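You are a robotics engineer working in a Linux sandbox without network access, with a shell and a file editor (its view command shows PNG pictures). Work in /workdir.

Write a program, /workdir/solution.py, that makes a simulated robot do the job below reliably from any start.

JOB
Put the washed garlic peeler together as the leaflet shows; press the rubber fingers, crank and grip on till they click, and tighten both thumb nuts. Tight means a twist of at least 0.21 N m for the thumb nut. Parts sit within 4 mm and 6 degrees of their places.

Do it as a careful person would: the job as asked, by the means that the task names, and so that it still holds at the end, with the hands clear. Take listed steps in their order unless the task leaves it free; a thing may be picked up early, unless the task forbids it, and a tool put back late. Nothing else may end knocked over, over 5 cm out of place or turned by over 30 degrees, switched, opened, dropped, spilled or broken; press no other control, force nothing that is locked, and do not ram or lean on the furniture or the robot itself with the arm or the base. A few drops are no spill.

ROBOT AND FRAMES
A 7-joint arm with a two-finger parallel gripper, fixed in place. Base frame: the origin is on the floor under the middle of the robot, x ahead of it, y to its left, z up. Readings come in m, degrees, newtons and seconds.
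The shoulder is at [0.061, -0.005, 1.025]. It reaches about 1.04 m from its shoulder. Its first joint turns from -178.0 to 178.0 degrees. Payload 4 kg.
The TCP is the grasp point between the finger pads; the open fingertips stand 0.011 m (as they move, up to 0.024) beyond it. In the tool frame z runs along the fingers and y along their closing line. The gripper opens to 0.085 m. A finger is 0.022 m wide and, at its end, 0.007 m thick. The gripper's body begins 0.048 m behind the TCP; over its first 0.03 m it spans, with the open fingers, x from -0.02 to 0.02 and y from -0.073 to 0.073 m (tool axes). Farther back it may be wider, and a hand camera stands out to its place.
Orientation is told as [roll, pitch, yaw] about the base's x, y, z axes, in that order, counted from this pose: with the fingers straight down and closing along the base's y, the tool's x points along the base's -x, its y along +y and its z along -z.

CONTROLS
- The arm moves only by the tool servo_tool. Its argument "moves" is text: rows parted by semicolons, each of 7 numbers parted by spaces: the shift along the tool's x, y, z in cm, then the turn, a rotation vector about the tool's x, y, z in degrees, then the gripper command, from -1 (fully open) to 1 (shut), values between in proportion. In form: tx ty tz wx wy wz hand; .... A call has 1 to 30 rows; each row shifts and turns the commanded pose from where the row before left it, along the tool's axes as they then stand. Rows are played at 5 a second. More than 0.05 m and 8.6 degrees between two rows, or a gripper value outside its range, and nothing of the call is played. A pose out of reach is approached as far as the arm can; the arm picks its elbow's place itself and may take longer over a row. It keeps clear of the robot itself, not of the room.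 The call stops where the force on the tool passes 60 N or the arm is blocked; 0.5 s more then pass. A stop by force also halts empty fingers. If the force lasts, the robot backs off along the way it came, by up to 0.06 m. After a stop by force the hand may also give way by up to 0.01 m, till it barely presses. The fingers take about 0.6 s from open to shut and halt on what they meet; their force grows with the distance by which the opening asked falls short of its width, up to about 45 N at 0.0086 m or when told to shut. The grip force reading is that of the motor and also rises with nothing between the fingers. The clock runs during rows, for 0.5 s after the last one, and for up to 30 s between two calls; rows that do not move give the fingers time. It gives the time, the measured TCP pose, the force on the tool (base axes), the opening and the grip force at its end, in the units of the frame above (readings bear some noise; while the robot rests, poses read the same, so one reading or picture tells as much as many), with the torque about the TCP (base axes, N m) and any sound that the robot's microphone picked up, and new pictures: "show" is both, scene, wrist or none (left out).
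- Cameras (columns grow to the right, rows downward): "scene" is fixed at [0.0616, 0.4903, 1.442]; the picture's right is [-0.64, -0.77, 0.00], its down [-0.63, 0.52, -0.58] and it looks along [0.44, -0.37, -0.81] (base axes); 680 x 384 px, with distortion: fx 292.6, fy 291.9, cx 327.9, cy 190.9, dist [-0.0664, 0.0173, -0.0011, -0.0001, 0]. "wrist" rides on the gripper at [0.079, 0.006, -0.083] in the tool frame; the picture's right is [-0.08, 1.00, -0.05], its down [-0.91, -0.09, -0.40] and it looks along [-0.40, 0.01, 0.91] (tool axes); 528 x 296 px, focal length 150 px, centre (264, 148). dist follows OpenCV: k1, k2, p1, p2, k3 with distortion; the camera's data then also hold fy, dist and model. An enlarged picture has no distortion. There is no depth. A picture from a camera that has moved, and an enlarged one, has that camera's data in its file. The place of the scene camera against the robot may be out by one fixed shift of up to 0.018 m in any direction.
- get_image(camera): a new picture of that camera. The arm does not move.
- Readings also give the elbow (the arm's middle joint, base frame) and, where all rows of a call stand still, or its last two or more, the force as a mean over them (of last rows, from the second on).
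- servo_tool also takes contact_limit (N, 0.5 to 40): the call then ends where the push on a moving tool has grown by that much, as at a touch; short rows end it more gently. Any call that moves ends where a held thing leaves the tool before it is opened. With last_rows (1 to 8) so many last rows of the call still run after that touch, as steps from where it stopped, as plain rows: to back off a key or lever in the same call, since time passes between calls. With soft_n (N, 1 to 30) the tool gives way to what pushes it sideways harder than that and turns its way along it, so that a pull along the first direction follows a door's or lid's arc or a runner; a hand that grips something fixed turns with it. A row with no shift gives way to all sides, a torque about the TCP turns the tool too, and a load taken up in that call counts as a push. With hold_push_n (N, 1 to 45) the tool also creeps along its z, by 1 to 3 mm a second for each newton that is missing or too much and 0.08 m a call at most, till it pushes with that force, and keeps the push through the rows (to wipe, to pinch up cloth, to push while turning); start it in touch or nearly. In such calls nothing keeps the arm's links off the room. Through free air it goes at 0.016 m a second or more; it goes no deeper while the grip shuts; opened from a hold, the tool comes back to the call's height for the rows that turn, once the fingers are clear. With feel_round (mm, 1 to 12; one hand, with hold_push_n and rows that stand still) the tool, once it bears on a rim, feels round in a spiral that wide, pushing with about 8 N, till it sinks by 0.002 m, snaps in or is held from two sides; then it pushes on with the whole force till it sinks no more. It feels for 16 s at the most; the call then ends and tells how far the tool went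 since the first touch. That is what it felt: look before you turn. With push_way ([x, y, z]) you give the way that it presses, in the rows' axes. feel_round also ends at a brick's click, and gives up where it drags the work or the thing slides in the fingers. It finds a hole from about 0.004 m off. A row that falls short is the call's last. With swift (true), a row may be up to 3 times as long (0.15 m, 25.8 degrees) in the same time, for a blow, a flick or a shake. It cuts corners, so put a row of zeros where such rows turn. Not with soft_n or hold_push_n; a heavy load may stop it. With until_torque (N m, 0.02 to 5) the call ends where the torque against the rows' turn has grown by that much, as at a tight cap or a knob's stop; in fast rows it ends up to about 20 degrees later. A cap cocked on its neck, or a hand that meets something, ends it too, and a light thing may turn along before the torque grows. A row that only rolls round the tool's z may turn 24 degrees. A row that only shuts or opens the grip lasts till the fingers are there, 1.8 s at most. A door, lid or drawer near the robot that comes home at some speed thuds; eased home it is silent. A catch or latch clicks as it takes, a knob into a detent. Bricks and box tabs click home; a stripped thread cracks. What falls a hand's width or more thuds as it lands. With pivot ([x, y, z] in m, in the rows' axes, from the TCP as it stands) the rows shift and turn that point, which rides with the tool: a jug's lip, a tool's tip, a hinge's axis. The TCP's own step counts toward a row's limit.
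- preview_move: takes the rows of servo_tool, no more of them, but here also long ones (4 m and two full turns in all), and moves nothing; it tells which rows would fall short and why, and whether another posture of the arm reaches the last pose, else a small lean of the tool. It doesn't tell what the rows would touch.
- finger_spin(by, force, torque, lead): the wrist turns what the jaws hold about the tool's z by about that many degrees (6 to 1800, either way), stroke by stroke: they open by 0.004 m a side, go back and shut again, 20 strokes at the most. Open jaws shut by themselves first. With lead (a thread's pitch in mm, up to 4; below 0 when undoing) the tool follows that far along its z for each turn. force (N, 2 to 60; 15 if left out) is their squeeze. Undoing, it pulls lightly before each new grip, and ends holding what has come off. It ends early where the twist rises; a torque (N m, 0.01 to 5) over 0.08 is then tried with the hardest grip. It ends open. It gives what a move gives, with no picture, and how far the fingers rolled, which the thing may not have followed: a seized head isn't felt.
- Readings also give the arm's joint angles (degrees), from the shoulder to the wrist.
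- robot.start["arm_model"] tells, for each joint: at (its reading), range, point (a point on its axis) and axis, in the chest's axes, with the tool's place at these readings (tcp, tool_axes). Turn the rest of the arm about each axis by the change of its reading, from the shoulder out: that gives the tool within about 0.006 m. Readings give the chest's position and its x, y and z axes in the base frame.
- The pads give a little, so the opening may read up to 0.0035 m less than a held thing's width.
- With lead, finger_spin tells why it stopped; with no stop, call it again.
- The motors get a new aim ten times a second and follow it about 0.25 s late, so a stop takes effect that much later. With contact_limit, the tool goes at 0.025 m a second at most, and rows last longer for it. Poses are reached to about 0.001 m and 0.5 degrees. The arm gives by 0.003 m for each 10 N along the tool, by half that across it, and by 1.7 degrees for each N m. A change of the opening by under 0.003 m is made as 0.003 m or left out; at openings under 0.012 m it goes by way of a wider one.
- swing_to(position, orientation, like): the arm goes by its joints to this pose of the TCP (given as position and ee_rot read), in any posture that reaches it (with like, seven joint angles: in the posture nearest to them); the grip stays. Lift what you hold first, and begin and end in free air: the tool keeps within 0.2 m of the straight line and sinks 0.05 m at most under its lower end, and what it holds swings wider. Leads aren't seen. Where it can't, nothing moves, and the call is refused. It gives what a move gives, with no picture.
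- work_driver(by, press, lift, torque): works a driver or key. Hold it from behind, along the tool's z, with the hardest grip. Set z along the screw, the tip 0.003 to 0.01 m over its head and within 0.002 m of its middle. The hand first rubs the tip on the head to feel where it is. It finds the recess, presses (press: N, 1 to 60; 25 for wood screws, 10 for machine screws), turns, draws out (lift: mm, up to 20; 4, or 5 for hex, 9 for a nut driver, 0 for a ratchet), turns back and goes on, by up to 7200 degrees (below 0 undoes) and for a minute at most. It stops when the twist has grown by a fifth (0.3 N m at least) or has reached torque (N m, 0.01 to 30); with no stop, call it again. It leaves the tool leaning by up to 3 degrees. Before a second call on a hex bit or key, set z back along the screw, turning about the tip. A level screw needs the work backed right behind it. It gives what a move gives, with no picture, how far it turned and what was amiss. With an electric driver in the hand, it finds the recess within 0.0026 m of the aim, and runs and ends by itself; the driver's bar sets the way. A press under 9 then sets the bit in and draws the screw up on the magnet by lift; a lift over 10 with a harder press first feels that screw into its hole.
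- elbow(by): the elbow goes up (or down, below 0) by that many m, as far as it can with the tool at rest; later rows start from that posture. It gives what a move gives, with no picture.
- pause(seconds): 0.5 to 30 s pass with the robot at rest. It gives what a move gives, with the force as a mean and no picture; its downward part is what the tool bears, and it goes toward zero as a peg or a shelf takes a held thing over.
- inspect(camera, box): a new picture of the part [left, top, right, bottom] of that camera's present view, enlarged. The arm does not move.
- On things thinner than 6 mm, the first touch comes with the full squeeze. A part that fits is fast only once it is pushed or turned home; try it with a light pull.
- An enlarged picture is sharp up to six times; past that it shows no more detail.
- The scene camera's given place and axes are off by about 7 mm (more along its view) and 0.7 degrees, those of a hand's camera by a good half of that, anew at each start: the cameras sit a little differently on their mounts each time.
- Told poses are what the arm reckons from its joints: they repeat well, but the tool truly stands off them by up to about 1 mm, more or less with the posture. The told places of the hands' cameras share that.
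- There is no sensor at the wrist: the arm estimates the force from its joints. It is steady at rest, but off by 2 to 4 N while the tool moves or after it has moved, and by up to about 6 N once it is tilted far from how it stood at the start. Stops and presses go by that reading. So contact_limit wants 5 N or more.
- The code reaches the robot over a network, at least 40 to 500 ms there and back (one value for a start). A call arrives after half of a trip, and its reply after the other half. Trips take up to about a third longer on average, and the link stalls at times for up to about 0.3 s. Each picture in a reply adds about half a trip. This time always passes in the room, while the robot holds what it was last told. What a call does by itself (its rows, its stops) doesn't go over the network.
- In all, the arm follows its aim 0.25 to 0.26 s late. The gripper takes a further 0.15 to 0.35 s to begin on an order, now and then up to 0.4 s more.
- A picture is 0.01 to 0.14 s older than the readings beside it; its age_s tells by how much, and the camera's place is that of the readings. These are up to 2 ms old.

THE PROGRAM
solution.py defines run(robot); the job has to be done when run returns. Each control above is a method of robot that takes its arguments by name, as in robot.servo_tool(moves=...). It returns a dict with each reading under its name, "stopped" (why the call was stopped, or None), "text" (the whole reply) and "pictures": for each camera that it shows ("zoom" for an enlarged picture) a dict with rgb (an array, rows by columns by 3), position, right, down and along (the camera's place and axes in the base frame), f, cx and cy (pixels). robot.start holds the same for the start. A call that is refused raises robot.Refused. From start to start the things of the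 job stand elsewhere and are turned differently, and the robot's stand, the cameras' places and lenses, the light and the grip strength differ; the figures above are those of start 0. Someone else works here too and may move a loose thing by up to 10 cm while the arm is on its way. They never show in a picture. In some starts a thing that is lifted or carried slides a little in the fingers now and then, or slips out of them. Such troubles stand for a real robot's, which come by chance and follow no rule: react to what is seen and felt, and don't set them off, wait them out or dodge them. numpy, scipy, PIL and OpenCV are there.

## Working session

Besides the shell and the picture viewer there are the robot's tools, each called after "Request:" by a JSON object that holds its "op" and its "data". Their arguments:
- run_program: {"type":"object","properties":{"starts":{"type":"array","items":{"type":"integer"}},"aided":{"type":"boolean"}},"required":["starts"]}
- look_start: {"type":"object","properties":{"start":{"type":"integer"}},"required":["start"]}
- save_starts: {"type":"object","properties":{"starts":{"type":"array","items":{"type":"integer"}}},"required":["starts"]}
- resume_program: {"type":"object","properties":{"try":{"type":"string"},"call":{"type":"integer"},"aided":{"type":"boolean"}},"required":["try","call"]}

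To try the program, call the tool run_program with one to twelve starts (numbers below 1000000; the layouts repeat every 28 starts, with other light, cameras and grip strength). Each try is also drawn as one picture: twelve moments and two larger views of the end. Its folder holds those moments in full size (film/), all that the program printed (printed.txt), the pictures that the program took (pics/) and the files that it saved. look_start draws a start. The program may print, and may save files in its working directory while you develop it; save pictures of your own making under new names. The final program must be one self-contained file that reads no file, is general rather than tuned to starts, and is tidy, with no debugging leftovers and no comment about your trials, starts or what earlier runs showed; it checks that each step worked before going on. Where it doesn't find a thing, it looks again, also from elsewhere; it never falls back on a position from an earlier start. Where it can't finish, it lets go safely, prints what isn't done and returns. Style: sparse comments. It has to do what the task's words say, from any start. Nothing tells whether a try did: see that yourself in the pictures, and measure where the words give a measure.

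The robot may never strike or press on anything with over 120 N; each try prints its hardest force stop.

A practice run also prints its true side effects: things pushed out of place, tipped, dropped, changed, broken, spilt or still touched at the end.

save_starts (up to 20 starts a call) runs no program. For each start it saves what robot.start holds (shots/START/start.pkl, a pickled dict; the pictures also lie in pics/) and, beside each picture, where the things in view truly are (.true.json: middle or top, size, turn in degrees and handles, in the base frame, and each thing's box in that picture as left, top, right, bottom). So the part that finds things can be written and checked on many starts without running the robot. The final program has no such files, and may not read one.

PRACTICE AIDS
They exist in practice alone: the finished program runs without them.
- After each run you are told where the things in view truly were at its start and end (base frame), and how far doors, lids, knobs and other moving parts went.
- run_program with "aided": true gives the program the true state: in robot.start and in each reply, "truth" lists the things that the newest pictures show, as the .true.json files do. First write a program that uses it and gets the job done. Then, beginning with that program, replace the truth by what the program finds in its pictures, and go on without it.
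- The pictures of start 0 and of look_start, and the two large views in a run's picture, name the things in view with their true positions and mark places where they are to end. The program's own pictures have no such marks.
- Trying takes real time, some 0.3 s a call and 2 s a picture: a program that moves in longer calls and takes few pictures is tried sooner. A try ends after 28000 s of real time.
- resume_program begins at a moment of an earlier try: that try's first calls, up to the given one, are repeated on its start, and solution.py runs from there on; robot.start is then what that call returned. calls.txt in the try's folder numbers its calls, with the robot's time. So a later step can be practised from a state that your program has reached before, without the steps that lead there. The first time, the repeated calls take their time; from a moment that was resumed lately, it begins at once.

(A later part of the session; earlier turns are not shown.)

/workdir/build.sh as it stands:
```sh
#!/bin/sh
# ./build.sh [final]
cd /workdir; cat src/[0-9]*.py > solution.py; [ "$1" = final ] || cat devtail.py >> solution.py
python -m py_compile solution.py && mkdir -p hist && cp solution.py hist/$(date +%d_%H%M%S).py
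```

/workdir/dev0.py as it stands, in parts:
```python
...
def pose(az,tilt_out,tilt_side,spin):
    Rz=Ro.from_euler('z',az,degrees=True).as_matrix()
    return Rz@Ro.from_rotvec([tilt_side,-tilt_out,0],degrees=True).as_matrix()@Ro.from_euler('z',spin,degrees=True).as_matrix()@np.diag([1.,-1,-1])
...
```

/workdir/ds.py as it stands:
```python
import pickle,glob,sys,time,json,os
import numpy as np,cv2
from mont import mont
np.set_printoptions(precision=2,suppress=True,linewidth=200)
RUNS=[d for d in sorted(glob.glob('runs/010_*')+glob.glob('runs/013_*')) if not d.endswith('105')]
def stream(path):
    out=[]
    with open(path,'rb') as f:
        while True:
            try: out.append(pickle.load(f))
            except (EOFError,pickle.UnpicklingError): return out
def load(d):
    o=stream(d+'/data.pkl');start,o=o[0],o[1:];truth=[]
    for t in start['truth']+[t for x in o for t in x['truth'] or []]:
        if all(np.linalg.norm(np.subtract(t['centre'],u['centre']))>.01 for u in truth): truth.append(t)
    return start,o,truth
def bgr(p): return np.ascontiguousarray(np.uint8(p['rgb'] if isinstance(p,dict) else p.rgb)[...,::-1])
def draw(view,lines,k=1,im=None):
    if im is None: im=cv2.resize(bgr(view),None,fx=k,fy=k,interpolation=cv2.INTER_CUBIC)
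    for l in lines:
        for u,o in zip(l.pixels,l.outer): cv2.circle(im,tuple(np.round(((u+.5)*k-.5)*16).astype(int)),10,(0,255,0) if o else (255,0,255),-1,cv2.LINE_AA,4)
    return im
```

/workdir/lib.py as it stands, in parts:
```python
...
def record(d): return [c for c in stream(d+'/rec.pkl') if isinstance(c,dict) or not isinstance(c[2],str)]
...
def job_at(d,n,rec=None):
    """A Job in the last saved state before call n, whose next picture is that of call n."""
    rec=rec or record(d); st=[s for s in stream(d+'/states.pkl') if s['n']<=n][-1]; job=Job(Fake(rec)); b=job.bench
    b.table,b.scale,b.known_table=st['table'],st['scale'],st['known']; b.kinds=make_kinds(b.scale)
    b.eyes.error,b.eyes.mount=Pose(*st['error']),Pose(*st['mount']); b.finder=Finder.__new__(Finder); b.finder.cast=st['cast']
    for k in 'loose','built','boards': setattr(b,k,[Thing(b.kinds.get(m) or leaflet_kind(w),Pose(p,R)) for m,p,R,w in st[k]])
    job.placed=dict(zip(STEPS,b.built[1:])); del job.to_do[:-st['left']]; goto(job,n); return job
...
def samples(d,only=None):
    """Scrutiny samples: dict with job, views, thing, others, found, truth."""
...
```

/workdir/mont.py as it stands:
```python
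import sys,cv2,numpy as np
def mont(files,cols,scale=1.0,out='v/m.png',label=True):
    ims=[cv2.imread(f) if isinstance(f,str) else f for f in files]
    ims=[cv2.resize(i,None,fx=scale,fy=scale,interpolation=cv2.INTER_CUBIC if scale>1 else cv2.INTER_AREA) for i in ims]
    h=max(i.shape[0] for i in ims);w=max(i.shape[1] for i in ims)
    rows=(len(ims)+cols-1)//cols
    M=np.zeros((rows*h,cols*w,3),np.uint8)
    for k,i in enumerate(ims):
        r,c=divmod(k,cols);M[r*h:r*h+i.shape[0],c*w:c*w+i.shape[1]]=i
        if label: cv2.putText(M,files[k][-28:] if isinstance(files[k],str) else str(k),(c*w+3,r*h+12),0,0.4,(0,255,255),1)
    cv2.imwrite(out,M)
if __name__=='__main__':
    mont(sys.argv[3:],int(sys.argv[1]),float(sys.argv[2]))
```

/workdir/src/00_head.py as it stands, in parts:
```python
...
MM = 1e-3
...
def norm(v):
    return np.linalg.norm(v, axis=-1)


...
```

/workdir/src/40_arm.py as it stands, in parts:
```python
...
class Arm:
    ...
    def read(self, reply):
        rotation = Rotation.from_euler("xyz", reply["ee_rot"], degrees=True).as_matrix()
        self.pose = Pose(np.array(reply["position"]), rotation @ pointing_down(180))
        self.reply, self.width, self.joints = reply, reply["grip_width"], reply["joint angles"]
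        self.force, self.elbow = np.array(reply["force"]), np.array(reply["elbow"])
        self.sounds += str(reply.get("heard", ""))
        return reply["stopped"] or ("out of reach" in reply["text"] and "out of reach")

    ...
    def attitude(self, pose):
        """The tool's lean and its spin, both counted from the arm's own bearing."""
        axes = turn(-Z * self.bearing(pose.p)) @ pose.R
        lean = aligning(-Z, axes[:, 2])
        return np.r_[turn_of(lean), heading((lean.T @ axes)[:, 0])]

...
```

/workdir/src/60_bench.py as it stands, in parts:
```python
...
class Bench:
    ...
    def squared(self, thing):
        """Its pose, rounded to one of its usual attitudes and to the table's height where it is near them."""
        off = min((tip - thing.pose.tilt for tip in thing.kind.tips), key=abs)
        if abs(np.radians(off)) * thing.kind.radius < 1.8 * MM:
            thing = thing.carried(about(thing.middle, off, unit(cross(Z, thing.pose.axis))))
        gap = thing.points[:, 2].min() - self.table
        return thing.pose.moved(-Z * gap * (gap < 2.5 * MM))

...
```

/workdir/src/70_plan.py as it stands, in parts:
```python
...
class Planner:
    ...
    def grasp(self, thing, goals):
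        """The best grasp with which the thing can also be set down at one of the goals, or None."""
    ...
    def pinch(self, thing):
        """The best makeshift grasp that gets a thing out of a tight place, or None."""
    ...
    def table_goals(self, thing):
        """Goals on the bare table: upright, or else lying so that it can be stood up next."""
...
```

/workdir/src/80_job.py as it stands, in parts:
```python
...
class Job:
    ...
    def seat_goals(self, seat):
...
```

```bash
cd /workdir && cat src/80_job.py
```

```text
# ---------------------------------------------------------------- handling parts

TRIES_PER_HOLD = 2


class Hand:
    """Takes parts up, carries them and sets them down."""

    def __init__(self, bench):
        self.bench, self.arm, self.planner = bench, bench.arm, Planner(bench)
        self.width, self.last_place, self.unfound, self.way_out = 0, self.arm.pose.p, set(), []

    def rise(self, by):
        if self.way_out:
            self.arm.go(self.way_out.pop(), 0.01)
        return self.arm.follow([self.arm.eased(q) for q in line(self.arm.aim, self.arm.aim.moved(Z * by), 0.02)])

    def hover(self, tool, height):
        """Goes above a tool pose; one that can't be got to is shunned from then on."""
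        self.planner.failed.append(tool)
        self.bench.travel(tool.moved(Z * height))
        self.planner.failed.pop()

    def lower(self, tool, careful=0.0):
        """Feels down to a pose; a touch counts once it has stopped the tool twice in one place."""
        for _ in range(4):
            height = self.arm.pose.p[2]
            if not self.arm.feel_to(tool, 8, careful) or not tool.p[2] + 3 * MM < self.arm.pose.p[2] < height - MM:
                return
            careful = 5 * MM

    def back_off(self):
        arm, bench = self.arm, self.bench
        if bench.held and arm.width < 0.5 * self.width:
            bench.held = None
        if not bench.held and arm.opening < arm.width - MM:
            arm.grip(min(WIDEST, arm.width + 8 * MM))
        self.last_place = arm.pose.p
        self.rise(0.05 * (arm.pose.p[2] < bench.table + 0.3))

    def tool_for(self, goal):
        return goal @ self.bench.held.pose.inv

    def best_goal(self, goals):
        return self.planner.destination(self.bench.held, self.width, goals, self.bench.cloud())[1]

    def approach(self, kind):
        """Moves over a loose part of that kind and makes sure of what lies there."""
        bench, arm = self.bench, self.arm
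        for _ in range(5):
            things = [thing for thing in bench.loose if thing.kind is kind]
            if not things or set(bench.missing()) - self.unfound:
                bench.search(self.last_place)
                self.unfound = set(bench.missing())
                continue
            thing = min(things, key=lambda t: t.lying + t.tries + norm(t.middle - arm.pose.p))
            self.last_place, bearing = thing.middle, arm.bearing(thing.middle)
            radius = np.clip(norm((thing.middle - arm.shoulder)[:2]), 0.3, 0.78)
            arm.opening = kind.width + SLACK
            place = np.r_[(arm.shoulder + level(bearing) * radius)[:2], bench.table + 0.21]
            bench.travel(Pose(place, pointing_down(bearing) @ turn(Y * 15 * (radius > 0.4))))
            bench.review(thing.middle)
            if thing in bench.loose:
                return thing
        raise Trouble(f"the {kind.name} isn't found")

    def line_up_on(self, thing, goals):
        """Chooses a grasp and brings the open jaws over it, as a close look corrects it."""
        bench, planner, least = self.bench, self.planner, CERTAIN
        thing.sure, thing.tries = thing.sure and not thing.tries, thing.tries + 1
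        for _ in range(4):
            if not thing.sure:
                if not bench.scrutinise(thing):
                    break
                least = SEEN
            grasp = planner.grasp(thing, goals) or planner.grasp(thing, planner.table_goals(thing)) or planner.pinch(thing)
            if not grasp:
                self.make_room(thing)
                continue
            self.arm.opening, before = grasp.width + grasp.slack, replace(thing)
            clear = max(0.01, thing.points[:, 2].max() + 0.015 - lowest(hand_boxes(grasp.width)[:2], grasp.entry))
            self.hover(grasp.entry, clear)
            thing.sure = bench.examine(thing, least)
            motion = thing.pose @ before.pose.inv
            if thing.sure and norm(thing.middle - before.middle) < 5 * MM and norm(turn_of(motion.R)) < 10:
                self.arm.go((motion @ grasp.entry).moved(Z * (clear - 0.01)))
                return replace(grasp, tool=motion @ grasp.tool)
        bench.loose.remove(thing)
        bench.mistakes.append(thing)
        raise Trouble(f"the {thing.kind.name} isn't where it was seen")

    def make_room(self, thing):
        """Moves a big loose part away from a small one that it hems in."""
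        near = [t for t in self.bench.loose if t.kind.radius > BIG and norm(t.points - thing.middle).min() < 0.07]
        if thing.kind.radius > BIG or not near:
            self.bench.loose.remove(thing)
            raise Trouble(f"the {thing.kind.name} lies where it can't be taken")
        self.fetch(near[0], self.planner.table_goals(near[0]))
        self.set_down()

    def fetch(self, thing, goals):
        bench, arm, name = self.bench, self.arm, thing.kind.name
        grasp = self.line_up_on(thing, goals)
        self.planner.failed.append(grasp.tool)
        self.way_out = [grasp.entry] * bool(grasp.run_in)
        self.lower(grasp.tool)
        if norm(arm.pose.p - grasp.tool.p) > 2.5 * MM:
            raise Trouble(f"the jaws don't get down round the {name}")
        arm.grip(0)
        if not 0.7 * grasp.width - MM < arm.width < grasp.width + 2.5 * MM:
            raise Trouble(f"the jaws didn't get the {name}")
        self.planner.failed.pop()
        bench.loose.remove(thing)
        bench.held, self.width = Thing(thing.kind, grasp.hold, tries=TRIES_PER_HOLD * (grasp.slack < SLACK)), arm.width
        self.check_hold()
        if self.rise(0.02):
            raise Trouble(f"the {name} didn't come up")

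    def check_hold(self, may_have_slid=False):
        """Sees how the part sits between the jaws: off sideways when just taken, sagged or swung later on."""
        bench, arm, others = self.bench, self.arm, self.bench.others()
        if arm.width < 0.5 * self.width:
            raise Trouble(f"the {bench.held.kind.name} slipped out")
        view = bench.eyes.look(arm.pose @ bench.held.points, 0.01)
        thing = bench.held.carried(view.tool)
        pads = view.tool @ upright(Z * (fingertip(arm.width) - 6 * MM))
        spin = 2 * bool(thing.kind.period)
        swings, play, best = [0], [1, 0.3, 0.3, 0.3, 1, spin], 0.25
        if may_have_slid:
            swings, play = [0, 12, -12], [0.1, 0.1, 4, 0.1, 1, spin]
            best = 0.3 + bench.finder.rate([view], thing, others)
        for swing in swings:
            guess = thing.carried(about(pads.p, swing, pads.R[:, 1]))
            found = guess.carried(fit([view], [guess], pads, play, 6 * MM, others))
            score = bench.finder.rate([view], found, others) - abs(swing) / 100
            if score > best:
                best, bench.held.pose = score, view.tool.inv @ found.pose

    def let_go(self):
        thing, self.bench.held = Thing(self.bench.held.kind, self.arm.pose @ self.bench.held.pose), None
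        self.arm.grip(self.width + 9 * MM)
        self.last_place = thing.middle
        self.rise(thing.points[:, 2].max() + 0.02 - lowest(hand_boxes(self.arm.width)[:2], self.arm.pose))
        return thing

    def set_down(self):
        """Sets the part on the table, upright if the hold allows."""
        bench, arm = self.bench, self.arm
        goal = self.best_goal(self.planner.table_goals(bench.held.carried(arm.pose)))
        if not goal:
            return self.lay_aside()
        self.hover(self.tool_for(goal), 0.016)
        self.check_hold(may_have_slid=True)
        tool = self.tool_for(goal)
        if not self.planner.allows(tool, self.width):
            raise Trouble(f"the {bench.held.kind.name} has slid in the jaws")
        arm.go(tool.moved(Z * 5 * MM))
        arm.feel_to(tool.moved(-Z * 0.8 * MM), 6)
        bench.loose.append(replace(self.let_go(), pose=goal, sure=goal.tilt < 5))
        return bench.loose[-1]

    def lay_aside(self):
        """Lowers the part onto a bare place just as it hangs; it has to be found again afterwards."""
        bench, arm = self.bench, self.arm
        spot = bench.free_spots(bench.held.carried(arm.pose))[0][1]
        tool = Pose(spot, pointing_down(arm.bearing(spot)))
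        points = tool @ bench.held.points
        tool = tool.moved(spot - np.r_[points.mean(0)[:2], points[:, 2].min()])
        bench.travel(tool.moved(Z * 0.03))
        self.lower(tool.moved(-Z * 0.015))
        self.let_go()

    def press(self, force, farthest=7 * MM):
        """Pushes down, harder and harder and free of side force, till a click is heard or a limit is reached."""
        arm, start, way = self.arm, self.arm.pose, np.zeros(3)
        while "snap" not in arm.sounds and arm.force[2] < force and start.p[2] - arm.pose.p[2] < farthest and way[2] > -0.05:
            step = np.r_[(0.7 * (start.p - arm.pose.p) + arm.force * MM / 4)[:2], -3 * MM]
            way += step
            if arm.go(arm.aim.moved(step), 1.6 * MM):
                return
        arm.go(arm.aim.moved(arm.pose.p - start.p - way + Z * MM), 4 * MM)
        arm.aim = arm.pose

    def press_on(self, thing, top, straddle, force):
        """Presses on a point with the fingertips, which stand that far apart; tells how many mm too high they end."""
        arm, planner, cloud = self.arm, self.planner, self.bench.cloud(thing)
        arm.opening = straddle
        tool = min((Pose(top + Z * fingertip(straddle), pointing_down(yaw)) for yaw in range(0, 360, 15)),
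                   key=lambda q: planner.effort(q) + min(20, planner.crowding(q, straddle, cloud)))
        self.hover(tool, 0.018)
        planner.failed.append(tool)
        self.lower(tool.moved(-Z * 3 * MM))
        if arm.pose.p[2] - tool.p[2] < 11 * MM:
            self.press(force, arm.pose.p[2] - tool.p[2] + 6 * MM)
        high = (arm.pose.p[2] - tool.p[2]) / MM
        self.rise(0.02)
        return high


# ---------------------------------------------------------------- the job

GAP = 7 * MM
ROTOR_TILT = 5
PITCH, NUT_SEAT, TIGHT = 1.25 * MM, 99, 0.35
BAD_DATA = ArithmeticError, IndexError, ValueError, cv2.error


@dataclass(frozen=True)
class Seat:
    """Where a part belongs on its parent, in mm.

    It slides down by `depth`, of which the last `snug` may be tight. It can be pressed at the height `top`
    with the fingertips `straddle` apart. The parent is measured within `window` of the seat, and the hand
    that brings the part leans by `lean` degrees at most."""
    name: str
    parent: str
    place: tuple
    depth: float
    snug: float = 8
    top: float = 0
    straddle: float = 0
    window: float = 150
    lean: float = 12
    fit: str = "loose"


STEPS = [
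    Seat("pan", "base", (0, 0, 14), 48, top=12, straddle=13, lean=50),
    Seat("collar", "base", (0, 0, 26), 36, top=12, straddle=13),
    Seat("rotor", "base", (0, 0, 38), 24, top=106.7),
    *(Seat("finger", "rotor", (*peg, 4), 9, snug=3, top=30, fit="click") for peg in PEGS),
    Seat("drum", "pan", (0, 0, 3), 128, lean=50),
    Seat("lid", "base", (0, 0, 92), 53, window=200, lean=50),
    Seat("bush", "rotor", (0, 0, 54), 52.7, snug=5, top=17, straddle=16, window=45, fit="tight"),
    Seat("stopper", "lid", (*TUBE, 12.3), 11.7, top=24, window=45, fit="tight"),
    *(Seat("nut", "base", (*rod, 106.3), 9, snug=3, window=25, fit="thread") for rod in RODS),
    Seat("crank", "rotor", (0, 0, 95.7), 11, snug=5, top=20, window=35, fit="click"),
    Seat("grip", "crank", (*CRANK_PIN, 6.4), 10.8, snug=5, top=35, fit="click"),
]


class Job:
    def __init__(self, robot):
        self.bench = Bench(robot)
        self.arm, self.eyes, self.hand = self.bench.arm, self.bench.eyes, Hand(self.bench)
        self.to_do, self.placed, self.home = list(STEPS), {}, False

    def run(self):
        self.attempt(3, self.bench.get_bearings)
        while self.to_do:
            self.attempt(9, self.mount, self.to_do[0])
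            self.to_do.pop(0)

    def attempt(self, tries, step, *arguments):
        for left in reversed(range(tries)):
            try:
                return step(*arguments)
            except (Trouble, self.bench.robot.Refused, *BAD_DATA) as trouble:
                self.hand.back_off()
                if not left:
                    raise Trouble(trouble)
                print("Trying again:", trouble)

    def mount(self, seat):
        if seat not in self.placed:
            self.install(seat)
        if seat.fit == "thread":
            self.screw_down(seat)
        else:
            self.secure(seat)

    def place_of(self, seat):
        return self.bench.part(seat.parent).pose @ (np.array(seat.place) * self.bench.scale)

    def seat_goals(self, seat):
        place, rise, yaws = self.place_of(seat), seat.depth * self.bench.scale + GAP, range(0, 360, 15)
        if seat.name == "lid":
            yaws = self.bench.part("base").pose.yaw + np.array([0, 180])
        if seat.name == "crank":
            yaws = [self.bench.part("lid").pose.yaw]

        def goals(held):
            if between(held.pose.axis, -Z) < seat.lean:
                yield from ((0, upright(place, yaw), rise) for yaw in yaws)

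        return goals

    def install(self, seat):
        """Brings a part to its seat, by way of the table where it has to be stood up or taken anew."""
        bench, hand, thing = self.bench, self.hand, None
        bench.due = [Thing(bench.kinds[seat.name], upright(self.place_of(seat), bench.part(seat.parent).pose.yaw))]
        for _ in range(6):
            if not bench.held:
                hand.fetch(thing or hand.approach(bench.kinds[seat.name]), self.seat_goals(seat))
            bench.held.tries += 1
            if bench.held.tries > TRIES_PER_HOLD:
                thing = hand.lay_aside()
            elif goal := hand.best_goal(self.seat_goals(seat)):
                return self.insert(seat, goal)
            else:
                thing = hand.set_down()
        raise Trouble(f"the {seat.name} can't be held the right way")

    def look_past_part(self, points, tool):
        """A picture of some points, from near above the tool pose, that the held part hides little of."""
        bench, arm, cloud = self.bench, self.arm, self.bench.cloud()
        top = max(thing.points[:, 2].max() for thing in bench.built + bench.loose)
        above = tool.moved(Z * (top + 0.025 - (tool @ bench.held.points)[:, 2].min()))

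        def worth(shift):
            q = arm.eased(above.moved(turn(Z * above.yaw) @ shift))
            if gaps(hand_boxes(arm.width), q, cloud).min() < 0.012 or norm(arm.wrist(q)[:2]) < 0.2:
                return -1 - norm(shift)
            return self.eyes.imagine(q).sees(points[::1 + len(points) // 200], [bench.held.carried(q)]).mean() - norm(shift)

        shift = max((np.array([x, y, 0]) for x in (0, -0.04, -0.08, -0.12, 0.04) for y in (0, 0.08, -0.08)), key=worth)
        self.hand.hover(above.moved(turn(Z * above.yaw) @ shift), 0)
        return self.eyes.look(points)

    def sight(self, seat, tool):
        """Measures where the seat is, with the arm posed much as it will be when the part goes on."""
        bench, parent = self.bench, self.bench.part(seat.parent)
        entry = self.place_of(seat) + Z * seat.depth * bench.scale
        points = parent.points[norm(parent.points - entry) < seat.window * MM]
        view = self.look_past_part(points, tool)
        group = [thing for thing in bench.built if thing is parent or thing.kind.name == seat.name == "finger"]
        blockers = [*bench.others(*group), bench.held.carried(view.tool)]
        frame, play = upright(points.mean(0)), [3, 3, 0, 0, 0, 4 * (seat.window > 100 and parent.kind.period > 0)]
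        found = carried(group, turn_on_shaft(view, group, blockers)) if seat.name == "grip" else group
        found = carried(found, fit([view], found, frame, play, 8 * MM, blockers))
        if seat.name == "finger":
            found = carried(found, turn_on_shaft(view, found, blockers))
            found = carried(found, fit([view], found, frame, play, 0.1 * MM, blockers))
        score = bench.finder.rate([view], found[0], blockers + found[1:])
        if score < 0.25:
            bench.find_peeler()
            raise Trouble(f"the {seat.parent} isn't where it was")
        for thing, seen in zip(group, found):
            thing.pose = seen.pose

    def line_up(self, seat, goal):
        """Brings the held part just over the mouth of its seat; gives the pose in which it is home."""
        bench, hand, depth = self.bench, self.hand, seat.depth * self.bench.scale
        parent = bench.part(seat.parent)
        yaw = goal.yaw - parent.pose.yaw
        self.sight(seat, hand.tool_for(goal))
        goal = upright(self.place_of(seat), parent.pose.yaw + yaw)
        hand.hover(hand.tool_for(goal), depth + GAP + 8 * MM)
        hand.check_hold(may_have_slid=True)
        tool = hand.tool_for(goal)
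        if not hand.planner.allows(tool, hand.width) or self.arm.go(tool.moved(Z * (depth + 3 * MM))):
            raise Trouble(f"the {seat.name} can't be lined up as it is held")
        return goal

    def slide_on(self, seat, goal):
        """Lowers the part as far as it goes with a light touch; tells by how many mm it stays short."""
        arm, hand, tool = self.arm, self.hand, self.hand.tool_for(goal)

        def short():
            return (arm.pose.p - hand.tool_for(goal).p)[2] / MM

        hand.lower(tool.moved(-Z * 1.5 * MM), careful=7 * MM)
        if short() > 1.8:
            hand.check_hold(may_have_slid=True)
        widths = [4, 6] if norm((hand.tool_for(goal).p - tool.p)[:2]) < 2.5 * MM else []
        while widths and short() > seat.snug + 2 - len(widths):
            before = short()
            arm.follow([arm.aim] * 5, hold_push_n=8, feel_round=widths[0], push_way=(-arm.aim.R[2]).tolist())
            arm.aim = arm.pose
            hand.lower(Pose(arm.pose.p - Z * (short() + 1.5) * MM, tool.R))
            if before - short() < 3 or short() < seat.snug + 1:
                widths.pop(0)
        if short() > seat.snug + 1 or norm((arm.pose.p - tool.p)[:2]) > 7.5 * MM or arm.width < 0.5 * hand.width:
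            hand.rise(seat.depth * self.bench.scale - short() * MM)
            raise Trouble(f"the {seat.name} doesn't go on")
        return short()

    def insert(self, seat, goal):
        arm, hand = self.arm, self.hand
        goal, arm.sounds = self.line_up(seat, goal), ""
        short = self.slide_on(seat, goal)
        self.home = seat.fit == "loose" and short < 1.8
        if seat.fit == "click":
            arm.go(self.yielding(seat) @ arm.aim, 2 * MM)
            hand.press(32)
        elif seat.fit != "thread" and not self.home:
            hand.press(18, (short + 1) * MM)
        thing = hand.let_go()
        self.placed[seat] = replace(thing, pose=upright(self.place_of(seat), thing.pose.yaw))
        self.bench.built.append(self.placed[seat])

    def yielding(self, seat):
        """How a seat moves under a push: the rotor tips on its collar."""
        place = self.place_of(seat)
        axis = unit(cross(Z, place - self.bench.part("base").pose.p))
        return about(place, ROTOR_TILT * (seat.name == "finger"), axis)

    def secure(self, seat):
        """Presses a part home where it isn't yet, and makes sure of it by ear or eye."""
        thing, clicks = self.placed[seat], seat.fit == "click"
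        if clicks and "snap" in self.arm.sounds:
            return
        if seat.top and not self.home:
            if clicks:
                self.stand_off(seat)
            top = self.yielding(seat) @ (thing.pose.p + Z * seat.top * self.bench.scale)
            if self.hand.press_on(thing, top, seat.straddle * MM, 50 if clicks else 42) > 4.5:
                self.reject(seat, "can't be pressed home")
        if "snap" in self.arm.sounds if clicks else self.glance(thing):
            return
        if self.stand_off(seat) > (1 if clicks else 3):
            self.home = False
            raise Trouble(f"the {seat.name} isn't home")

    def stand_off(self, seat):
        """By how many mm a placed part stands high; one that can't be pressed home from there counts as loose again."""
        high = (self.measure(seat) - self.place_of(seat))[2] / MM
        if not -5 < high < (seat.snug + 1 if seat.top else 3):
            self.reject(seat, "isn't on its seat")
        return high

    def reject(self, seat, reason):
        """Counts a placed part as loose again."""
        thing = self.placed.pop(seat)
        self.bench.built.remove(thing)
        self.bench.loose.append(thing)
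        raise Trouble(f"the {seat.name} {reason}")

    def glance(self, thing):
        """Whether the part shows in its place from where the hand is."""
        view, others = self.eyes.look(thing.points), self.bench.others(thing)
        play = [1, 1, 0, 0, 0, 5 * bool(thing.kind.period)]
        found = thing.carried(fit([view], [thing], upright(thing.middle), play, 3 * MM, others))
        score = self.bench.finder.rate([view], found, others)
        if score < 0.4 or norm(found.pose.p - thing.pose.p) > 2.5 * MM:
            return False
        thing.pose = upright(thing.pose.p, found.pose.yaw)
        return True

    def measure(self, seat):
        """Where a placed part is, from two sides; one that is off its seat counts as loose or lost again."""
        bench, thing, views = self.bench, self.placed[seat], []
        bearing, others = self.arm.bearing(thing.pose.p), bench.others(thing)
        above = np.r_[thing.pose.p[:2], max(part.points[:, 2].max() for part in bench.built) + 0.055]
        for side in 90, -90:
            bench.travel(Pose(above + level(bearing + side) * 0.06, pointing_down(bearing)))
            views.append(self.eyes.look(thing.points, 0.02))
        play = [2, 2, 8, 1, 1, 5 * bool(thing.kind.period)]
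        found = thing.carried(fit(views, [thing], upright(thing.middle), play, 6 * MM, others))
        score = bench.finder.rate(views, found, others)
        if score < 0.3:
            self.reject(seat, "isn't seen in its place")
        thing.pose = upright(found.pose.p, found.pose.yaw)
        if norm((thing.pose.p - self.place_of(seat))[:2]) > 9 * MM:
            self.reject(seat, "stands beside its place")
        return thing.pose.p

    def nut_gap(self, seat):
        return self.measure(seat)[2] - self.bench.table - NUT_SEAT * self.bench.scale

    def spin(self, seat, by, squeeze):
        """Turns a nut down by that far at most; gives 1 if it came tight, 2 if it was so already, else 0."""
        arm, nut = self.arm, self.placed[seat]
        tool = Pose(nut.pose @ nut.kind.handle + Z * fingertip(nut.kind.width), pointing_down(arm.bearing(nut.pose.p)))
        arm.opening = nut.kind.width + SLACK
        self.hand.hover(tool, 0.016)
        self.hand.lower(tool)
        if norm(arm.pose.p - tool.p) > 2.5 * MM:
            raise Trouble("the jaws don't get down round a nut")
        angle = float(np.clip(360 * by / PITCH, 30, 1800))
        stop = arm.command("finger_spin", by=angle, force=squeeze, torque=TIGHT, lead=PITCH / MM) or ""
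        arm.opening, rolled = max(arm.width, nut.kind.width + 9 * MM), arm.reply.get("fingers rolled", 0)
        seated = self.bench.table + NUT_SEAT * self.bench.scale - nut.pose.p[2]
        nut.pose = nut.pose.moved(Z * max(seated, arm.pose.p[2] - tool.p[2]))
        self.hand.rise(0.025)
        slips_at = re.search(r"at about ([\d.]+) N m", stop)
        tight = float(slips_at[1]) > 0.26 if slips_at else "torque asked for" in stop
        return tight * (1 + (rolled < 45))

    def tighten(self, nuts):
        """Tightening one nut may ease the other, so they are tried in turn till both have held again."""
        proof = dict.fromkeys(nuts, 0)
        for nut in nuts * 7:
            tight = self.spin(nut, 3 * MM, 35)
            proof[nut] = tight and proof[nut] + tight
            if min(proof.values()) >= 3:
                return
        raise Trouble("a nut doesn't come tight")

    def screw_down(self, seat):
        """One nut tightened alone would lever the lid up, so the first stops short till the second is down."""
        nuts = [other for other in self.placed if other.fit == "thread"]
        leave = (2.5 if len(nuts) == 1 else 1) * MM
        for _ in range(5):
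            gap = self.nut_gap(seat)
            if gap < leave + 1.2 * MM:
                break
            self.spin(seat, gap - leave, 15)
        else:
            raise Trouble("a nut doesn't run down its rod")
        if len(nuts) == 2:
            self.tighten(nuts)
            if max(map(self.nut_gap, nuts)) > 2.5 * MM:
                raise Trouble("a nut is tight short of the lid")

    def withdraw(self):
        """Sets down what the hand still holds and takes it well clear."""
        if self.bench.held:
            self.hand.lay_aside()
        self.bench.lookout(self.arm.bearing(self.arm.pose.p), 0.4)


def run(robot):
    cv2.setNumThreads(1)
    job = Job(robot)
    try:
        job.run()
        print("The peeler is together and both nuts are tight.")
    except Trouble as trouble:
        print(f"Stopped: {trouble}. Not done:", ", ".join(seat.name for seat in job.to_do))
    try:
        job.attempt(3, job.withdraw)
    except Trouble as trouble:
        print("The hand couldn't withdraw:", trouble)
```

```bash
cd /workdir && cat devtail.py lib.py
```

```text
# ---- development only
import sys as _sys, pickle as _pickle, time as _time, traceback as _tb
np.set_printoptions(precision=1, suppress=True, linewidth=220)
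_S = dict(t=0, n=0, pic=0, log=None, hook=None)
def _log(*a): print('%4d %6.1f p%03d' % (_S['n'], _S['t'], _S['pic']), *a, file=_S['log'], flush=True)
def _d(a, b): return '%s %s' % ((a.p - b.p) / MM, turn_of(a.R @ b.R.T))
def _th(t): return '%s%s tilt%.0f s%.2f' % (t.kind.name, (t.middle / MM).round().astype(int), t.pose.tilt, t.score)
class _Rec:
    def __init__(s, robot):
        s.r, s.start, s.Refused, s.f = robot, robot.start, robot.Refused, open('rec.pkl', 'wb'); _pickle.dump(robot.start, s.f)
    def __getattr__(s, name):
        def call(**k):
            try: r = _drop(s.r, name, k) or getattr(s.r, name)(**k)
            except s.Refused as e:
                _pickle.dump((name, k, str(e)), s.f); _log('REFUSED', name, str(e)[:200]); raise
            q = dict(r); q['pictures'] = {c: dict(p, rgb=cv2.imencode('.png', p['rgb'])[1]) for c, p in (r.get('pictures') or {}).items()}
            _pickle.dump((name, k, q), s.f); s.f.flush(); _note(name, k, r)
            return r
        return call
STRESS = 1
_rng = np.random.default_rng()
def _drop(robot, name, k):
    if not _S.get('drop') or name != 'servo_tool' or len(k) > 1: return None
    rows = k['moves'].split('; '); n, w = _S['drop']
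    if not rows[0].endswith(' 1.0000'): _S['drop'] = None; return None
    if n >= len(rows): _S['drop'] = n - len(rows), w; return None
    _S['drop'] = None; g = '%.3f' % max(-1, 1 - 2 * (w + 7 * MM) / WIDEST)
    rows = rows[:n] + [r.rsplit(' ', 1)[0] + ' ' + g for r in (rows[n:] + ['0 0 0 0 0 0 0'] * 3)[:2]]
    robot.servo_tool(moves='; '.join(rows)); r = robot.servo_tool(moves='0 0 0 0 0 0 1')
    _log('INJECTED DROP w%.1f' % (r['grip_width'] / MM))
    return dict(r, stopped='the held thing left the tool') if r['grip_width'] < w / 2 else r
def _stress(name, L, r):
    if name == 'Hand.fetch':
        _S['drop'] = (int(_rng.integers(1, 12)), L['arm'].width) if _rng.random() < (0.12 if L['name'] == 'finger' else 0.35) else None
def _note(name, k, r):
    _S['t'] = r.get('time', _S['t']); _S['n'] += 1; _S['pic'] += bool(r.get('pictures'))
    if r.get('stopped') or r.get('heard') or 'out of reach' in r['text'] or name in ('finger_spin', 'swing_to', 'elbow') or 'feel_round' in k:
        _log('   >', name, {a: b for a, b in k.items() if a not in ('moves', 'push_way')}, 'z%.1f' % (r['position'][2] / MM), 'F', r['force'], 'w%.1f' % (r['grip_width'] / MM),
             ' | '.join(l.replace('the force on the tool changed by as much as was asked','touch').split('; the commanded')[0][:170] for l in r['text'].split('\n') if not l.startswith(('time', 'position', 'ee_rot', 'force', 'mean force', 'wrist_t', 'grip_w', 'grasp_f', 'joint angles', 'elbow', 'chest', 'truth', 'joints allow'))))
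def _truth(L, r):
    j = L['self']; b = j.bench; seat = L['seat']; out = '%s cpu %.0f' % (seat.name, _time.process_time())
    if 'truth' in b.robot.start:
        T = b.robot.r.get_image(camera='wrist').get('truth') or []; t = j.placed[seat]; want = upright(j.place_of(seat), t.pose.yaw) @ t.kind.middle
        u = min(T, key=lambda u: norm(u['centre'] - want) + (seat.name not in u['name']), default=None)
        if u: out += ' TRUE %s %s tilt %s' % (u['name'], (u['centre'] - want) / MM, u.get('tilt'))
    return out + ' ======'
def _true(b, t):
    if 'truth' not in b.robot.start: return None, ''
    T = [u for u in b.robot.r.get_image(camera='wrist').get('truth') or [] if u['name'].endswith(t.kind.name)]
    u = min(T, key=lambda u: norm(u['centre'] - t.middle), default=None)
    return u, u and ' TRUE %s tilt %s' % (((u['centre'] - t.middle) / MM).round().astype(int), u.get('tilt')) or ''
def _pack(t): return t.kind.name, t.pose.p, t.pose.R, t.kind.points[:, 0].max() * 2
def _sample(L):
    b = L['self']; u, text = _true(b, L['found'])
    with open('samples.pkl', 'ab') as f:
        _pickle.dump(dict(n=_S['n'], thing=_S['thing'], others=[_pack(t) for t in L['others']], found=_pack(L['found']), score=L['found'].score, truth=u), f)
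    return text
_W = {
    'calibrate': lambda L, r: 'E %s %s base %s %.1f scale %.4f q %.2f' % (r[0].p / MM, turn_of(r[0].R), r[1].p / MM, r[1].yaw, r[2] / MM, r[3]),
    'Bench.take_stock': lambda L, r: ', '.join(_th(t) for t in L['self'].loose + L['self'].boards) + ' MISSING %s' % [k.name for k in L['self'].missing()],
    'Finder.candidates': lambda L, r: len(L['kinds']) < 6 and ', '.join(_th(t) for t in r[:3] if t.score > .2),
    'Bench.examine': lambda L, r: _th(L['found']) + ' WEAK' * (not r) + (_true(L['self'], L['thing'])[1] if _S.get('drill') else ''),
    'Bench.search': lambda L, r: 'missing %s' % [k.name for k in L['self'].missing()],
    'Planner.grasp': lambda L, r: r and 'cost %.1f att %s w%.0f r%.2f' % (L['best'], L['self'].arm.attitude(r.tool).round(), r.width / MM, norm((r.tool.p - L['self'].arm.shoulder)[:2])),
    'Hand.fetch': lambda L, r: '%s tool err %s width %.1f/%.1f j %s' % (L['name'], _d(L['arm'].pose.moved(-Z * .02), L['grasp'].tool), L['arm'].width / MM, L['grasp'].width / MM, np.round(L['arm'].joints).astype(int)),
    'Hand.check_hold': lambda L, r: '%s%s change %s score %.2f w %.1f' % (L['thing'].kind.name, '*' * L['may_have_slid'], _d(L['bench'].held.pose, _S['held']), L['best'], L['arm'].width / MM),
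    'Hand.set_down': lambda L, r: r and '%s att %s j %s' % (_th(r), L['arm'].attitude(L['tool']).round(), np.round(L['arm'].joints).astype(int)),
    'Hand.lay_aside': lambda L, r: 'at %s' % (L['spot'] / MM),
    'Job.sight': lambda L, r: '%s moved %s score %.2f' % (L['seat'].parent, (L['self'].place_of(L['seat']) - L['entry'])[:2] / MM, L['score']),
    'Job.install': lambda L, r: None,
    'Hand.lower': lambda L, r: L['self'].bench.held and 'err %s F %s' % (_d(L['self'].arm.pose, L['tool']), L['self'].arm.force),
    'Job.mount': _truth,
    'Job.spin': lambda L, r: '%s rolled %.0f %s' % (r, L['rolled'], 'truth' in L['self'].bench.robot.start and [(u['name'][-3:], round(u['centre'][2] * 1000), u['yaw'], u['tilt']) for u in L['self'].bench.robot.r.get_image(camera='wrist')['truth'] if u['name'][-3:] in ('nut', 'lid')]),
    'Job.glance': lambda L, r: '%s %s score %.2f' % (r, _d(L['found'].pose, L['thing'].pose), L['score']),
    'Hand.press': lambda L, r: 'way %s now %s F %s' % (L['way'] / MM, _d(L['arm'].pose, L['start']), L['arm'].force),
    'Hand.press_on': lambda L, r: 'end [ %.1f]' % r,
    'Bench.scrutinise': lambda L, r: '%s %s %s' % (r, _th(L['found']), _sample(L)),
    'Job.measure': lambda L, r: '%s off %s z %.1f tilt %.1f score %.2f' % (L['seat'].name, (r - L['self'].place_of(L['seat'])) / MM, (r[2] - L['bench'].table) / L['bench'].scale, L['found'].pose.tilt, L['score']),
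}
def _watch():
    M = _sys.monitoring; M.use_tool_id(3, 'dev'); names = {}
    for n in _W:
        c = eval(n).__code__; names[c] = n; M.set_local_events(3, c, M.events.PY_RETURN | M.events.PY_START)
    def start(c, o):
        if names[c] == 'Job.install' and _S.get('live'): _save(_sys._getframe(1).f_locals['self'])
        if names[c] == 'Bench.scrutinise': _S['thing'] = _pack(_sys._getframe(1).f_locals['thing'])
        if names[c] == 'Hand.check_hold': _S['held'] = _sys._getframe(1).f_locals['self'].bench.held.pose
    def ret(c, o, r):
        L = _sys._getframe(1).f_locals
        try:
            s = _W[names[c]](L, r)
            if s: _log(names[c].split('.')[-1], s)
        except Exception as e: _log(names[c], 'log error', repr(e))
        if _S['hook']: _S['hook'](names[c], L, r)
    M.register_callback(3, M.events.PY_RETURN, ret); M.register_callback(3, M.events.PY_START, start)
    def init(s, m): Exception.__init__(s, m); _log('TROUBLE', m); _S['hook'] and _S['hook']('Trouble', _sys._getframe(1).f_locals, m)
    Trouble.__init__ = init
def _save(job):
    b = job.bench; pack = lambda ts: [(t.kind.name, t.pose.p, t.pose.R, t.kind.points[:, 0].max() * 2) for t in ts]
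    if not b.held:
        with open('states.pkl', 'ab') as f:
            _pickle.dump(dict(n=_S['n'], p=job.arm.pose.p, loose=pack(b.loose), built=pack(b.built), boards=pack(b.boards), table=b.table, scale=b.scale,
                              error=(b.eyes.error.p, b.eyes.error.R), mount=(b.eyes.mount.p, b.eyes.mount.R), cast=b.finder.cast, known=b.known_table, left=len(job.to_do)), f)
def _stream(path):
    with open(path, 'rb') as f:
        while True:
            try: yield _pickle.load(f)
            except Exception: return
def _resume(robot):
    """Restores the program's state saved at the start of an install() in an earlier run."""
    import glob
    d, st = min(((f[:-11], s) for f in glob.glob('/workdir/runs/*/states.pkl') for s in _stream(f)), key=lambda x: norm(x[1]['p'] - robot.start['position']))
    _log('RESUME', d, st['n'], norm(st['p'] - robot.start['position'])); _S['n'] = st['n']
    first = next(_stream(d + '/rec.pkl')); now = robot.start
    robot.start = dict(first, **{k: v for k, v in now.items() if k not in ('pictures', 'arm_model')})
    def bearings(b):
        b.table, b.scale, b.known_table = st['table'], st['scale'], st['known']; b.kinds = make_kinds(b.scale)
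        b.eyes.error, b.eyes.mount = Pose(*st['error']), Pose(*st['mount']); b.finder = Finder.__new__(Finder); b.finder.cast = st['cast']; b.arm.opening = b.arm.width
        for k in 'loose', 'built', 'boards': setattr(b, k, [Thing(b.kinds.get(n) or leaflet_kind(w), Pose(p, R)) for n, p, R, w in st[k]])
        j = _sys._getframe(1).f_locals['self']; j.placed = dict(zip(STEPS, b.built[1:])); del j.to_do[:-st['left']]
    Bench.get_bearings = bearings
def drill(robot):
    """Drops each part on the way to the base, finds it and stands it up again."""
    job = Job(robot); b, hand, arm = job.bench, job.hand, job.arm; _S['hook'] = None
    b.get_bearings(); _save(job)
    def stand(kind, near):
        thing = None
        for _ in range(4):
            if not b.held:
                if not thing and kind in b.missing(): b.search(hand.last_place)
                thing = thing or (min((t for t in b.loose if t.kind is kind), key=lambda t: id(t) in near) if kind.count > 1 and kind not in b.missing() else hand.approach(kind))
                hand.fetch(thing, hand.planner.table_goals(thing))
            thing = hand.set_down()
            if thing and thing.pose.tilt < 5: return thing
        raise Trouble('not stood up')
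    for name in 'stopper bush nut finger collar grip crank rotor pan lid drum crank bush stopper'.split():
        kind = b.kinds[name]; _S['drill'] = False
        try:
            thing = hand.approach(kind); goals = hand.planner.table_goals(thing); hand.fetch(thing, goals)
            _S['drop'] = int(_rng.integers(2, 10)), arm.width
            base = b.part('base').middle
            try: b.travel(Pose(base + Z * .13, pointing_down(arm.bearing(base)))); b.lookout(arm.bearing(base), .4, 0, .2)
            except Trouble: hand.back_off()
            _S['drill'] = True; near = [id(t) for t in b.loose]; keep = list(b.loose)
            t = job.attempt(2, stand, kind, near); _log('DRILL OK', name, _true(b, t)[1])
        except Trouble as e:
            _log('DRILL FAILED', name, e); _S['drop'] = None
            try:
                if b.held: hand.lay_aside()
                if kind in b.missing() and kind.count == 1:
                    b.lookout(arm.bearing(arm.pose.p), .4); t = Thing(kind, upright(arm.pose.p)); u = _true(b, t)[0]
                    if u: t.pose = upright(u['centre'] - kind.middle, u['yaw']); b.scrutinise(t); b.loose.append(t)
            except Trouble: hand.back_off()
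            while kind in b.missing(): kind.count -= 1
DRILL = 0
_run = drill if DRILL else run
def run(robot):
    _S['log'] = open('log.txt', 'w'); _S['live'] = True; _S['hook'] = STRESS and _stress; _watch(); robot = _Rec(robot)
    try:
        if robot.start['time'] > 1 and 'experiment' in globals(): return experiment(robot)
        if robot.start['time'] > 1: _resume(robot)
        _run(robot)
    except Exception: _log(_tb.format_exc()); print(_tb.format_exc()[-600:])
    _log('END')
from ds import *
exec(compile(''.join(open(f).read() for f in sorted(glob.glob('/workdir/src/[0-9]*.py'))),'sol','exec'))
def record(d): return [c for c in stream(d+'/rec.pkl') if isinstance(c,dict) or not isinstance(c[2],str)]
class Fake:
    Refused=KeyError
    def __init__(s,rec): s.rec,s.start,s.n=rec,rec[0],0
    def inspect(s,**k):
        p=s.rec[s.n][2]['pictures']['zoom']; return {'pictures':{'zoom':dict(p,rgb=cv2.imdecode(p['rgb'],1))}}
def job_at(d,n,rec=None):
    """A Job in the last saved state before call n, whose next picture is that of call n."""
    rec=rec or record(d); st=[s for s in stream(d+'/states.pkl') if s['n']<=n][-1]; job=Job(Fake(rec)); b=job.bench
    b.table,b.scale,b.known_table=st['table'],st['scale'],st['known']; b.kinds=make_kinds(b.scale)
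    b.eyes.error,b.eyes.mount=Pose(*st['error']),Pose(*st['mount']); b.finder=Finder.__new__(Finder); b.finder.cast=st['cast']
    for k in 'loose','built','boards': setattr(b,k,[Thing(b.kinds.get(m) or leaflet_kind(w),Pose(p,R)) for m,p,R,w in st[k]])
    job.placed=dict(zip(STEPS,b.built[1:])); del job.to_do[:-st['left']]; goto(job,n); return job
def goto(job,n):
    r=job.bench.robot; r.n=n; job.arm.read([c[2] for c in r.rec[1:n+1] if c[0] not in('inspect','get_image')][-1]); job.arm.aim=job.arm.pose; job.arm.opening=job.arm.width
def samples(d,only=None):
    """Scrutiny samples: dict with job, views, thing, others, found, truth."""
    rec=record(d);job=job_at(d,10**6 if 0 else next(iter(stream(d+'/states.pkl')))['n'],rec);b=job.bench
    un=lambda t:Thing(b.kinds.get(t[0]) or leaflet_kind(t[3]),Pose(t[1],t[2]))
    for s in stream(d+'/samples.pkl'):
        if only and s['n'] not in only: continue
        V=[]
        for n in [n for n in range(1,s['n']+1) if rec[n][0]=='inspect'][-3:]: goto(job,n);V.append(b.eyes.overview())
        yield dict(s,job=job,views=V,thing=un(s['thing']),found=un(s['found']),others=list(map(un,s['others'])),d=d)
def strip(s,t=None,h=200):
    t=t or s['found'];out=[]
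    for v in s['views']:
        im=draw(v,[outline(v,[t],s['others'])[::2]]);u=v.project(t.middle);r=max(30,int(1.2*norm(v.project(t.points)-u).max())+25);r=min(r,400)
        out.append(cv2.warpAffine(im,np.float32([[h/2/r,0,h/2-u[0]*h/2/r],[0,h/2/r,h/2-u[1]*h/2/r]]),(h,h)))
    im=np.hstack(out);cv2.putText(im,'%s:%d %s'%(s['d'][-3:],s['n'],t.kind.name),(2,16),0,.55,(0,255,255),1);return im
```

```bash
cd /workdir && export OMP_NUM_THREADS=1 && cat > t_p2.py <<'EOF'
from lib import *
import time
np.set_printoptions(precision=1,suppress=True,linewidth=200)
for st,n in (202,764),(203,550),(209,97):
    for s in samples('runs/030_start%d'%st,[n]):
        job=s['job'];b=job.bench;t=s['found'];t.pose=b.squared(t);b.loose=[t];b.built=s['others'];b.boards=[]
        P=job.hand.planner
        t0=time.time();g=P.grasp(t,P.table_goals(t));t1=time.time();p=P.pinch(t);t2=time.time()
        f=lambda g:g and ('att %s w %.0f off %s run_in %.3f'%(b.arm.attitude(g.tool),g.width/MM,(g.tool.p-t.middle)/MM,g.run_in))
        print(st,n,t.kind.name,'tilt %.0f'%t.pose.tilt,'grasp',f(g),'%.1fs'%(t1-t0),'pinch',f(p),'%.1fs'%(t2-t1))
EOF
python t_p2.py; cat t_scr.py
```

```text
202 764 bush tilt 180 grasp None 0.9s pinch None 7.2s
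203 550 bush tilt 52 grasp None 0.3s pinch att [-4.6 14.3  0.  18. ] w 25 off [ 4.7  1.3 16.2] run_in 0.000 1.2s
209 97 collar tilt 0 grasp None 0.5s pinch att [ -7.8 -12.8   0.  -31.3] w 22 off [-11.3  -3.   22.3] run_in 0.000 2.1s
from lib import *
for d in sorted(glob.glob('runs/'+sys.argv[1]))[int(sys.argv[2])::2]:
    if not os.path.exists(d+'/samples.pkl'): continue
    ok=[];fa=[];T=[]
    for s in samples(d):
        u=s['truth'];b=s['job'].bench;near=u and norm(u['centre']-s['thing'].middle)<.04
        if not near and s['score']<.25: continue
        t0=time.time();t=b.finder.resolve(s['views'],s['thing'],s['others'],b.table);T.append(time.time()-t0)
        if near and norm(u['centre']-t.middle)<4*MM and abs(t.pose.tilt-u['tilt'])<6: ok.append(t.score)
        elif near or abs(t.score-s['score'])>.1 and t.score>.4 or .45<t.score<.68: print(d[-3:],s['n'],t.kind.name,'tilt %.0f s %.2f->%.2f'%(t.pose.tilt,s['score'],t.score),near and (((u['centre']-t.middle)/MM).round(),u['tilt']))
    print(d[-3:],'ok',len(ok),'min %.2f'%min(ok+[1]),'cpu %.1f %.1f'%(np.mean(T),max(T)))
```

```bash
cd /workdir && export OMP_NUM_THREADS=1 && cat > t_p3.py <<'EOF'
"""Plans the normal grasp for each saved state with the given source dir."""
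import sys
from ds import *
src=sys.argv[1]
code=open('lib.py').read().replace('/workdir/src/','/workdir/%s/'%src); exec(code)
import time,pickle
np.set_printoptions(precision=1,suppress=True,linewidth=200)
out={}
for d in sorted(glob.glob('runs/029_*')):
    if not os.path.isdir(d): continue
    rec=record(d)
    for st in stream(d+'/states.pkl'):
        job=job_at(d,st['n'],rec);b=job.bench;seat=job.to_do[0];P=job.hand.planner
        things=[t for t in b.loose if t.kind.name==seat.name]
        if not things: continue
        t=min(things,key=lambda t:t.lying+norm(t.middle-b.arm.pose.p))
        t0=time.time()
        g=P.grasp(t,job.seat_goals(seat));how='seat'
        if not g: g=P.grasp(t,P.table_goals(t));how='table'
        if not g: g=P.pinch(t);how='pinch'
        out[d[-3:],st['n'],seat.name]=(how,g and np.r_[b.arm.attitude(g.tool)].round(),time.time()-t0)
pickle.dump(out,open('/tmp/p3_%s.pkl'%src,'wb'))
EOF
grep -n "^import\|^from" ds.py; (python t_p3.py src > /tmp/a.txt 2>&1 & python t_p3.py src_030 > /tmp/b.txt 2>&1; wait); cat /tmp/a.txt /tmp/b.txt; python - <<'EOF'
import pickle,numpy as np
a=pickle.load(open('/tmp/p3_src.pkl','rb'));b=pickle.load(open('/tmp/p3_src_030.pkl','rb'))
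n=0
for k in a:
    if a[k][0]!=b[k][0] or a[k][1] is None or not np.allclose(a[k][1],b[k][1]): print(k,a[k],b[k]);n+=1
print(len(a),n,sum(v[2] for v in a.values()),sum(v[2] for v in b.values()),max(v[2] for v in a.values()))
EOF
```

```text
1:import pickle,glob,sys,time,json,os
2:import numpy as np,cv2
3:from mont import mont
203 0 92.28590822219849 55.47885704040527 2.5054891109466553
```

```bash
cd /workdir && export OMP_NUM_THREADS=1; (timeout 560 python t_scr.py '030_*' 0 > /tmp/a.txt 2>&1 & timeout 560 python t_scr.py '030_*' 1 > /tmp/b.txt 2>&1; wait); cat /tmp/a.txt /tmp/b.txt
```

```text
201 ok 10 min 0.68 cpu 4.8 6.1
203 ok 12 min 0.75 cpu 5.9 6.9
205 858 nut tilt 101 s 0.48->0.48 False
205 ok 16 min 0.74 cpu 5.4 8.0
207 ok 1 min 0.64 cpu 4.4 4.4
209 ok 8 min 0.86 cpu 3.6 3.8
```

```bash
cd /workdir && export OMP_NUM_THREADS=1 && ls -d runs/030* | head -4; (timeout 560 python t_scr.py '030_start2?[02468]' 0 > /tmp/a.txt 2>&1 & timeout 560 python t_scr.py '030_start2?[02468]' 1 > /tmp/b.txt 2>&1; wait); cat /tmp/a.txt /tmp/b.txt
```

```text
runs/030_start201
runs/030_start202
runs/030_start203
runs/030_start204
204 900 crank tilt 103 s 0.27->0.42 None
204 916 crank tilt 97 s 0.31->0.43 None
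204 940 crank tilt 100 s 0.33->0.43 None
204 1094 crank tilt 94 s 0.34->0.49 None
204 1128 crank tilt 99 s 0.46->0.45 None
204 1599 crank tilt 96 s 0.45->0.46 None
204 ok 8 min 0.90 cpu 5.2 9.0
208 ok 6 min 0.87 cpu 6.2 13.1
```

```bash
cd /workdir && export OMP_NUM_THREADS=1 && ls -d runs/030* && ls runs/030_start202 && cat /tmp/a.txt; echo ---; cat /tmp/b.txt; ps aux | grep t_scr | head
```

```text
runs/030_start201
runs/030_start202
runs/030_start203
runs/030_start204
runs/030_start205
runs/030_start206
runs/030_start207
runs/030_start208
runs/030_start209
runs/030_start210
calls.txt
film
film.png
log.txt
pics
printed.txt
rec.pkl
samples.pkl
solution.py
states.pkl
---
204 900 crank tilt 103 s 0.27->0.42 None
204 916 crank tilt 97 s 0.31->0.43 None
204 940 crank tilt 100 s 0.33->0.43 None
204 1094 crank tilt 94 s 0.34->0.49 None
204 1128 crank tilt 99 s 0.46->0.45 None
204 1599 crank tilt 96 s 0.45->0.46 None
204 ok 8 min 0.90 cpu 5.2 9.0
208 ok 6 min 0.87 cpu 6.2 13.1
agent    11005  0.0  0.0   4320  2596 ?        S    06:55   0:00 grep t_scr
```

```bash
cd /workdir && export OMP_NUM_THREADS=1 && (timeout 570 python -u t_scr.py '030_start202' 0 > /tmp/a.txt 2>&1 & (timeout 280 python -u t_scr.py '030_start206' 0;  timeout 280 python -u t_scr.py '030_start210' 0) > /tmp/b.txt 2>&1; wait); cat /tmp/a.txt /tmp/b.txt
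```

```text
202 ok 20 min 0.81 cpu 6.6 14.8
206 108 collar tilt 0 s 0.95->0.94 (array([-0., -0.,  0.]), 180)
206 162 collar tilt 0 s 0.94->0.94 (array([ 0., -0.,  0.]), 180)
206 612 finger tilt 93 s 0.19->0.19 (array([  2., -22.,  29.]), 0)
206 ok 6 min 0.58 cpu 5.5 13.7
210 630 drum tilt 0 s 0.88->0.88 (array([-0.,  0., -0.]), 180)
210 665 drum tilt 0 s 0.90->0.90 (array([-0., -0.,  0.]), 180)
210 687 drum tilt 6 s 0.87->0.86 (array([-0.,  0.,  0.]), 173)
210 1151 nut tilt 105 s 0.29->0.40 False
```

```bash
cd /workdir && sed -i 's/^STRESS = 1/STRESS = 0/' devtail.py && ./build.sh && grep -n "^STRESS\|^DRILL" solution.py && df -h /workdir | tail -1
```

```text
2125:STRESS = 0
2260:DRILL = 0
/dev/vda        252G   11G   71G  13% /
```

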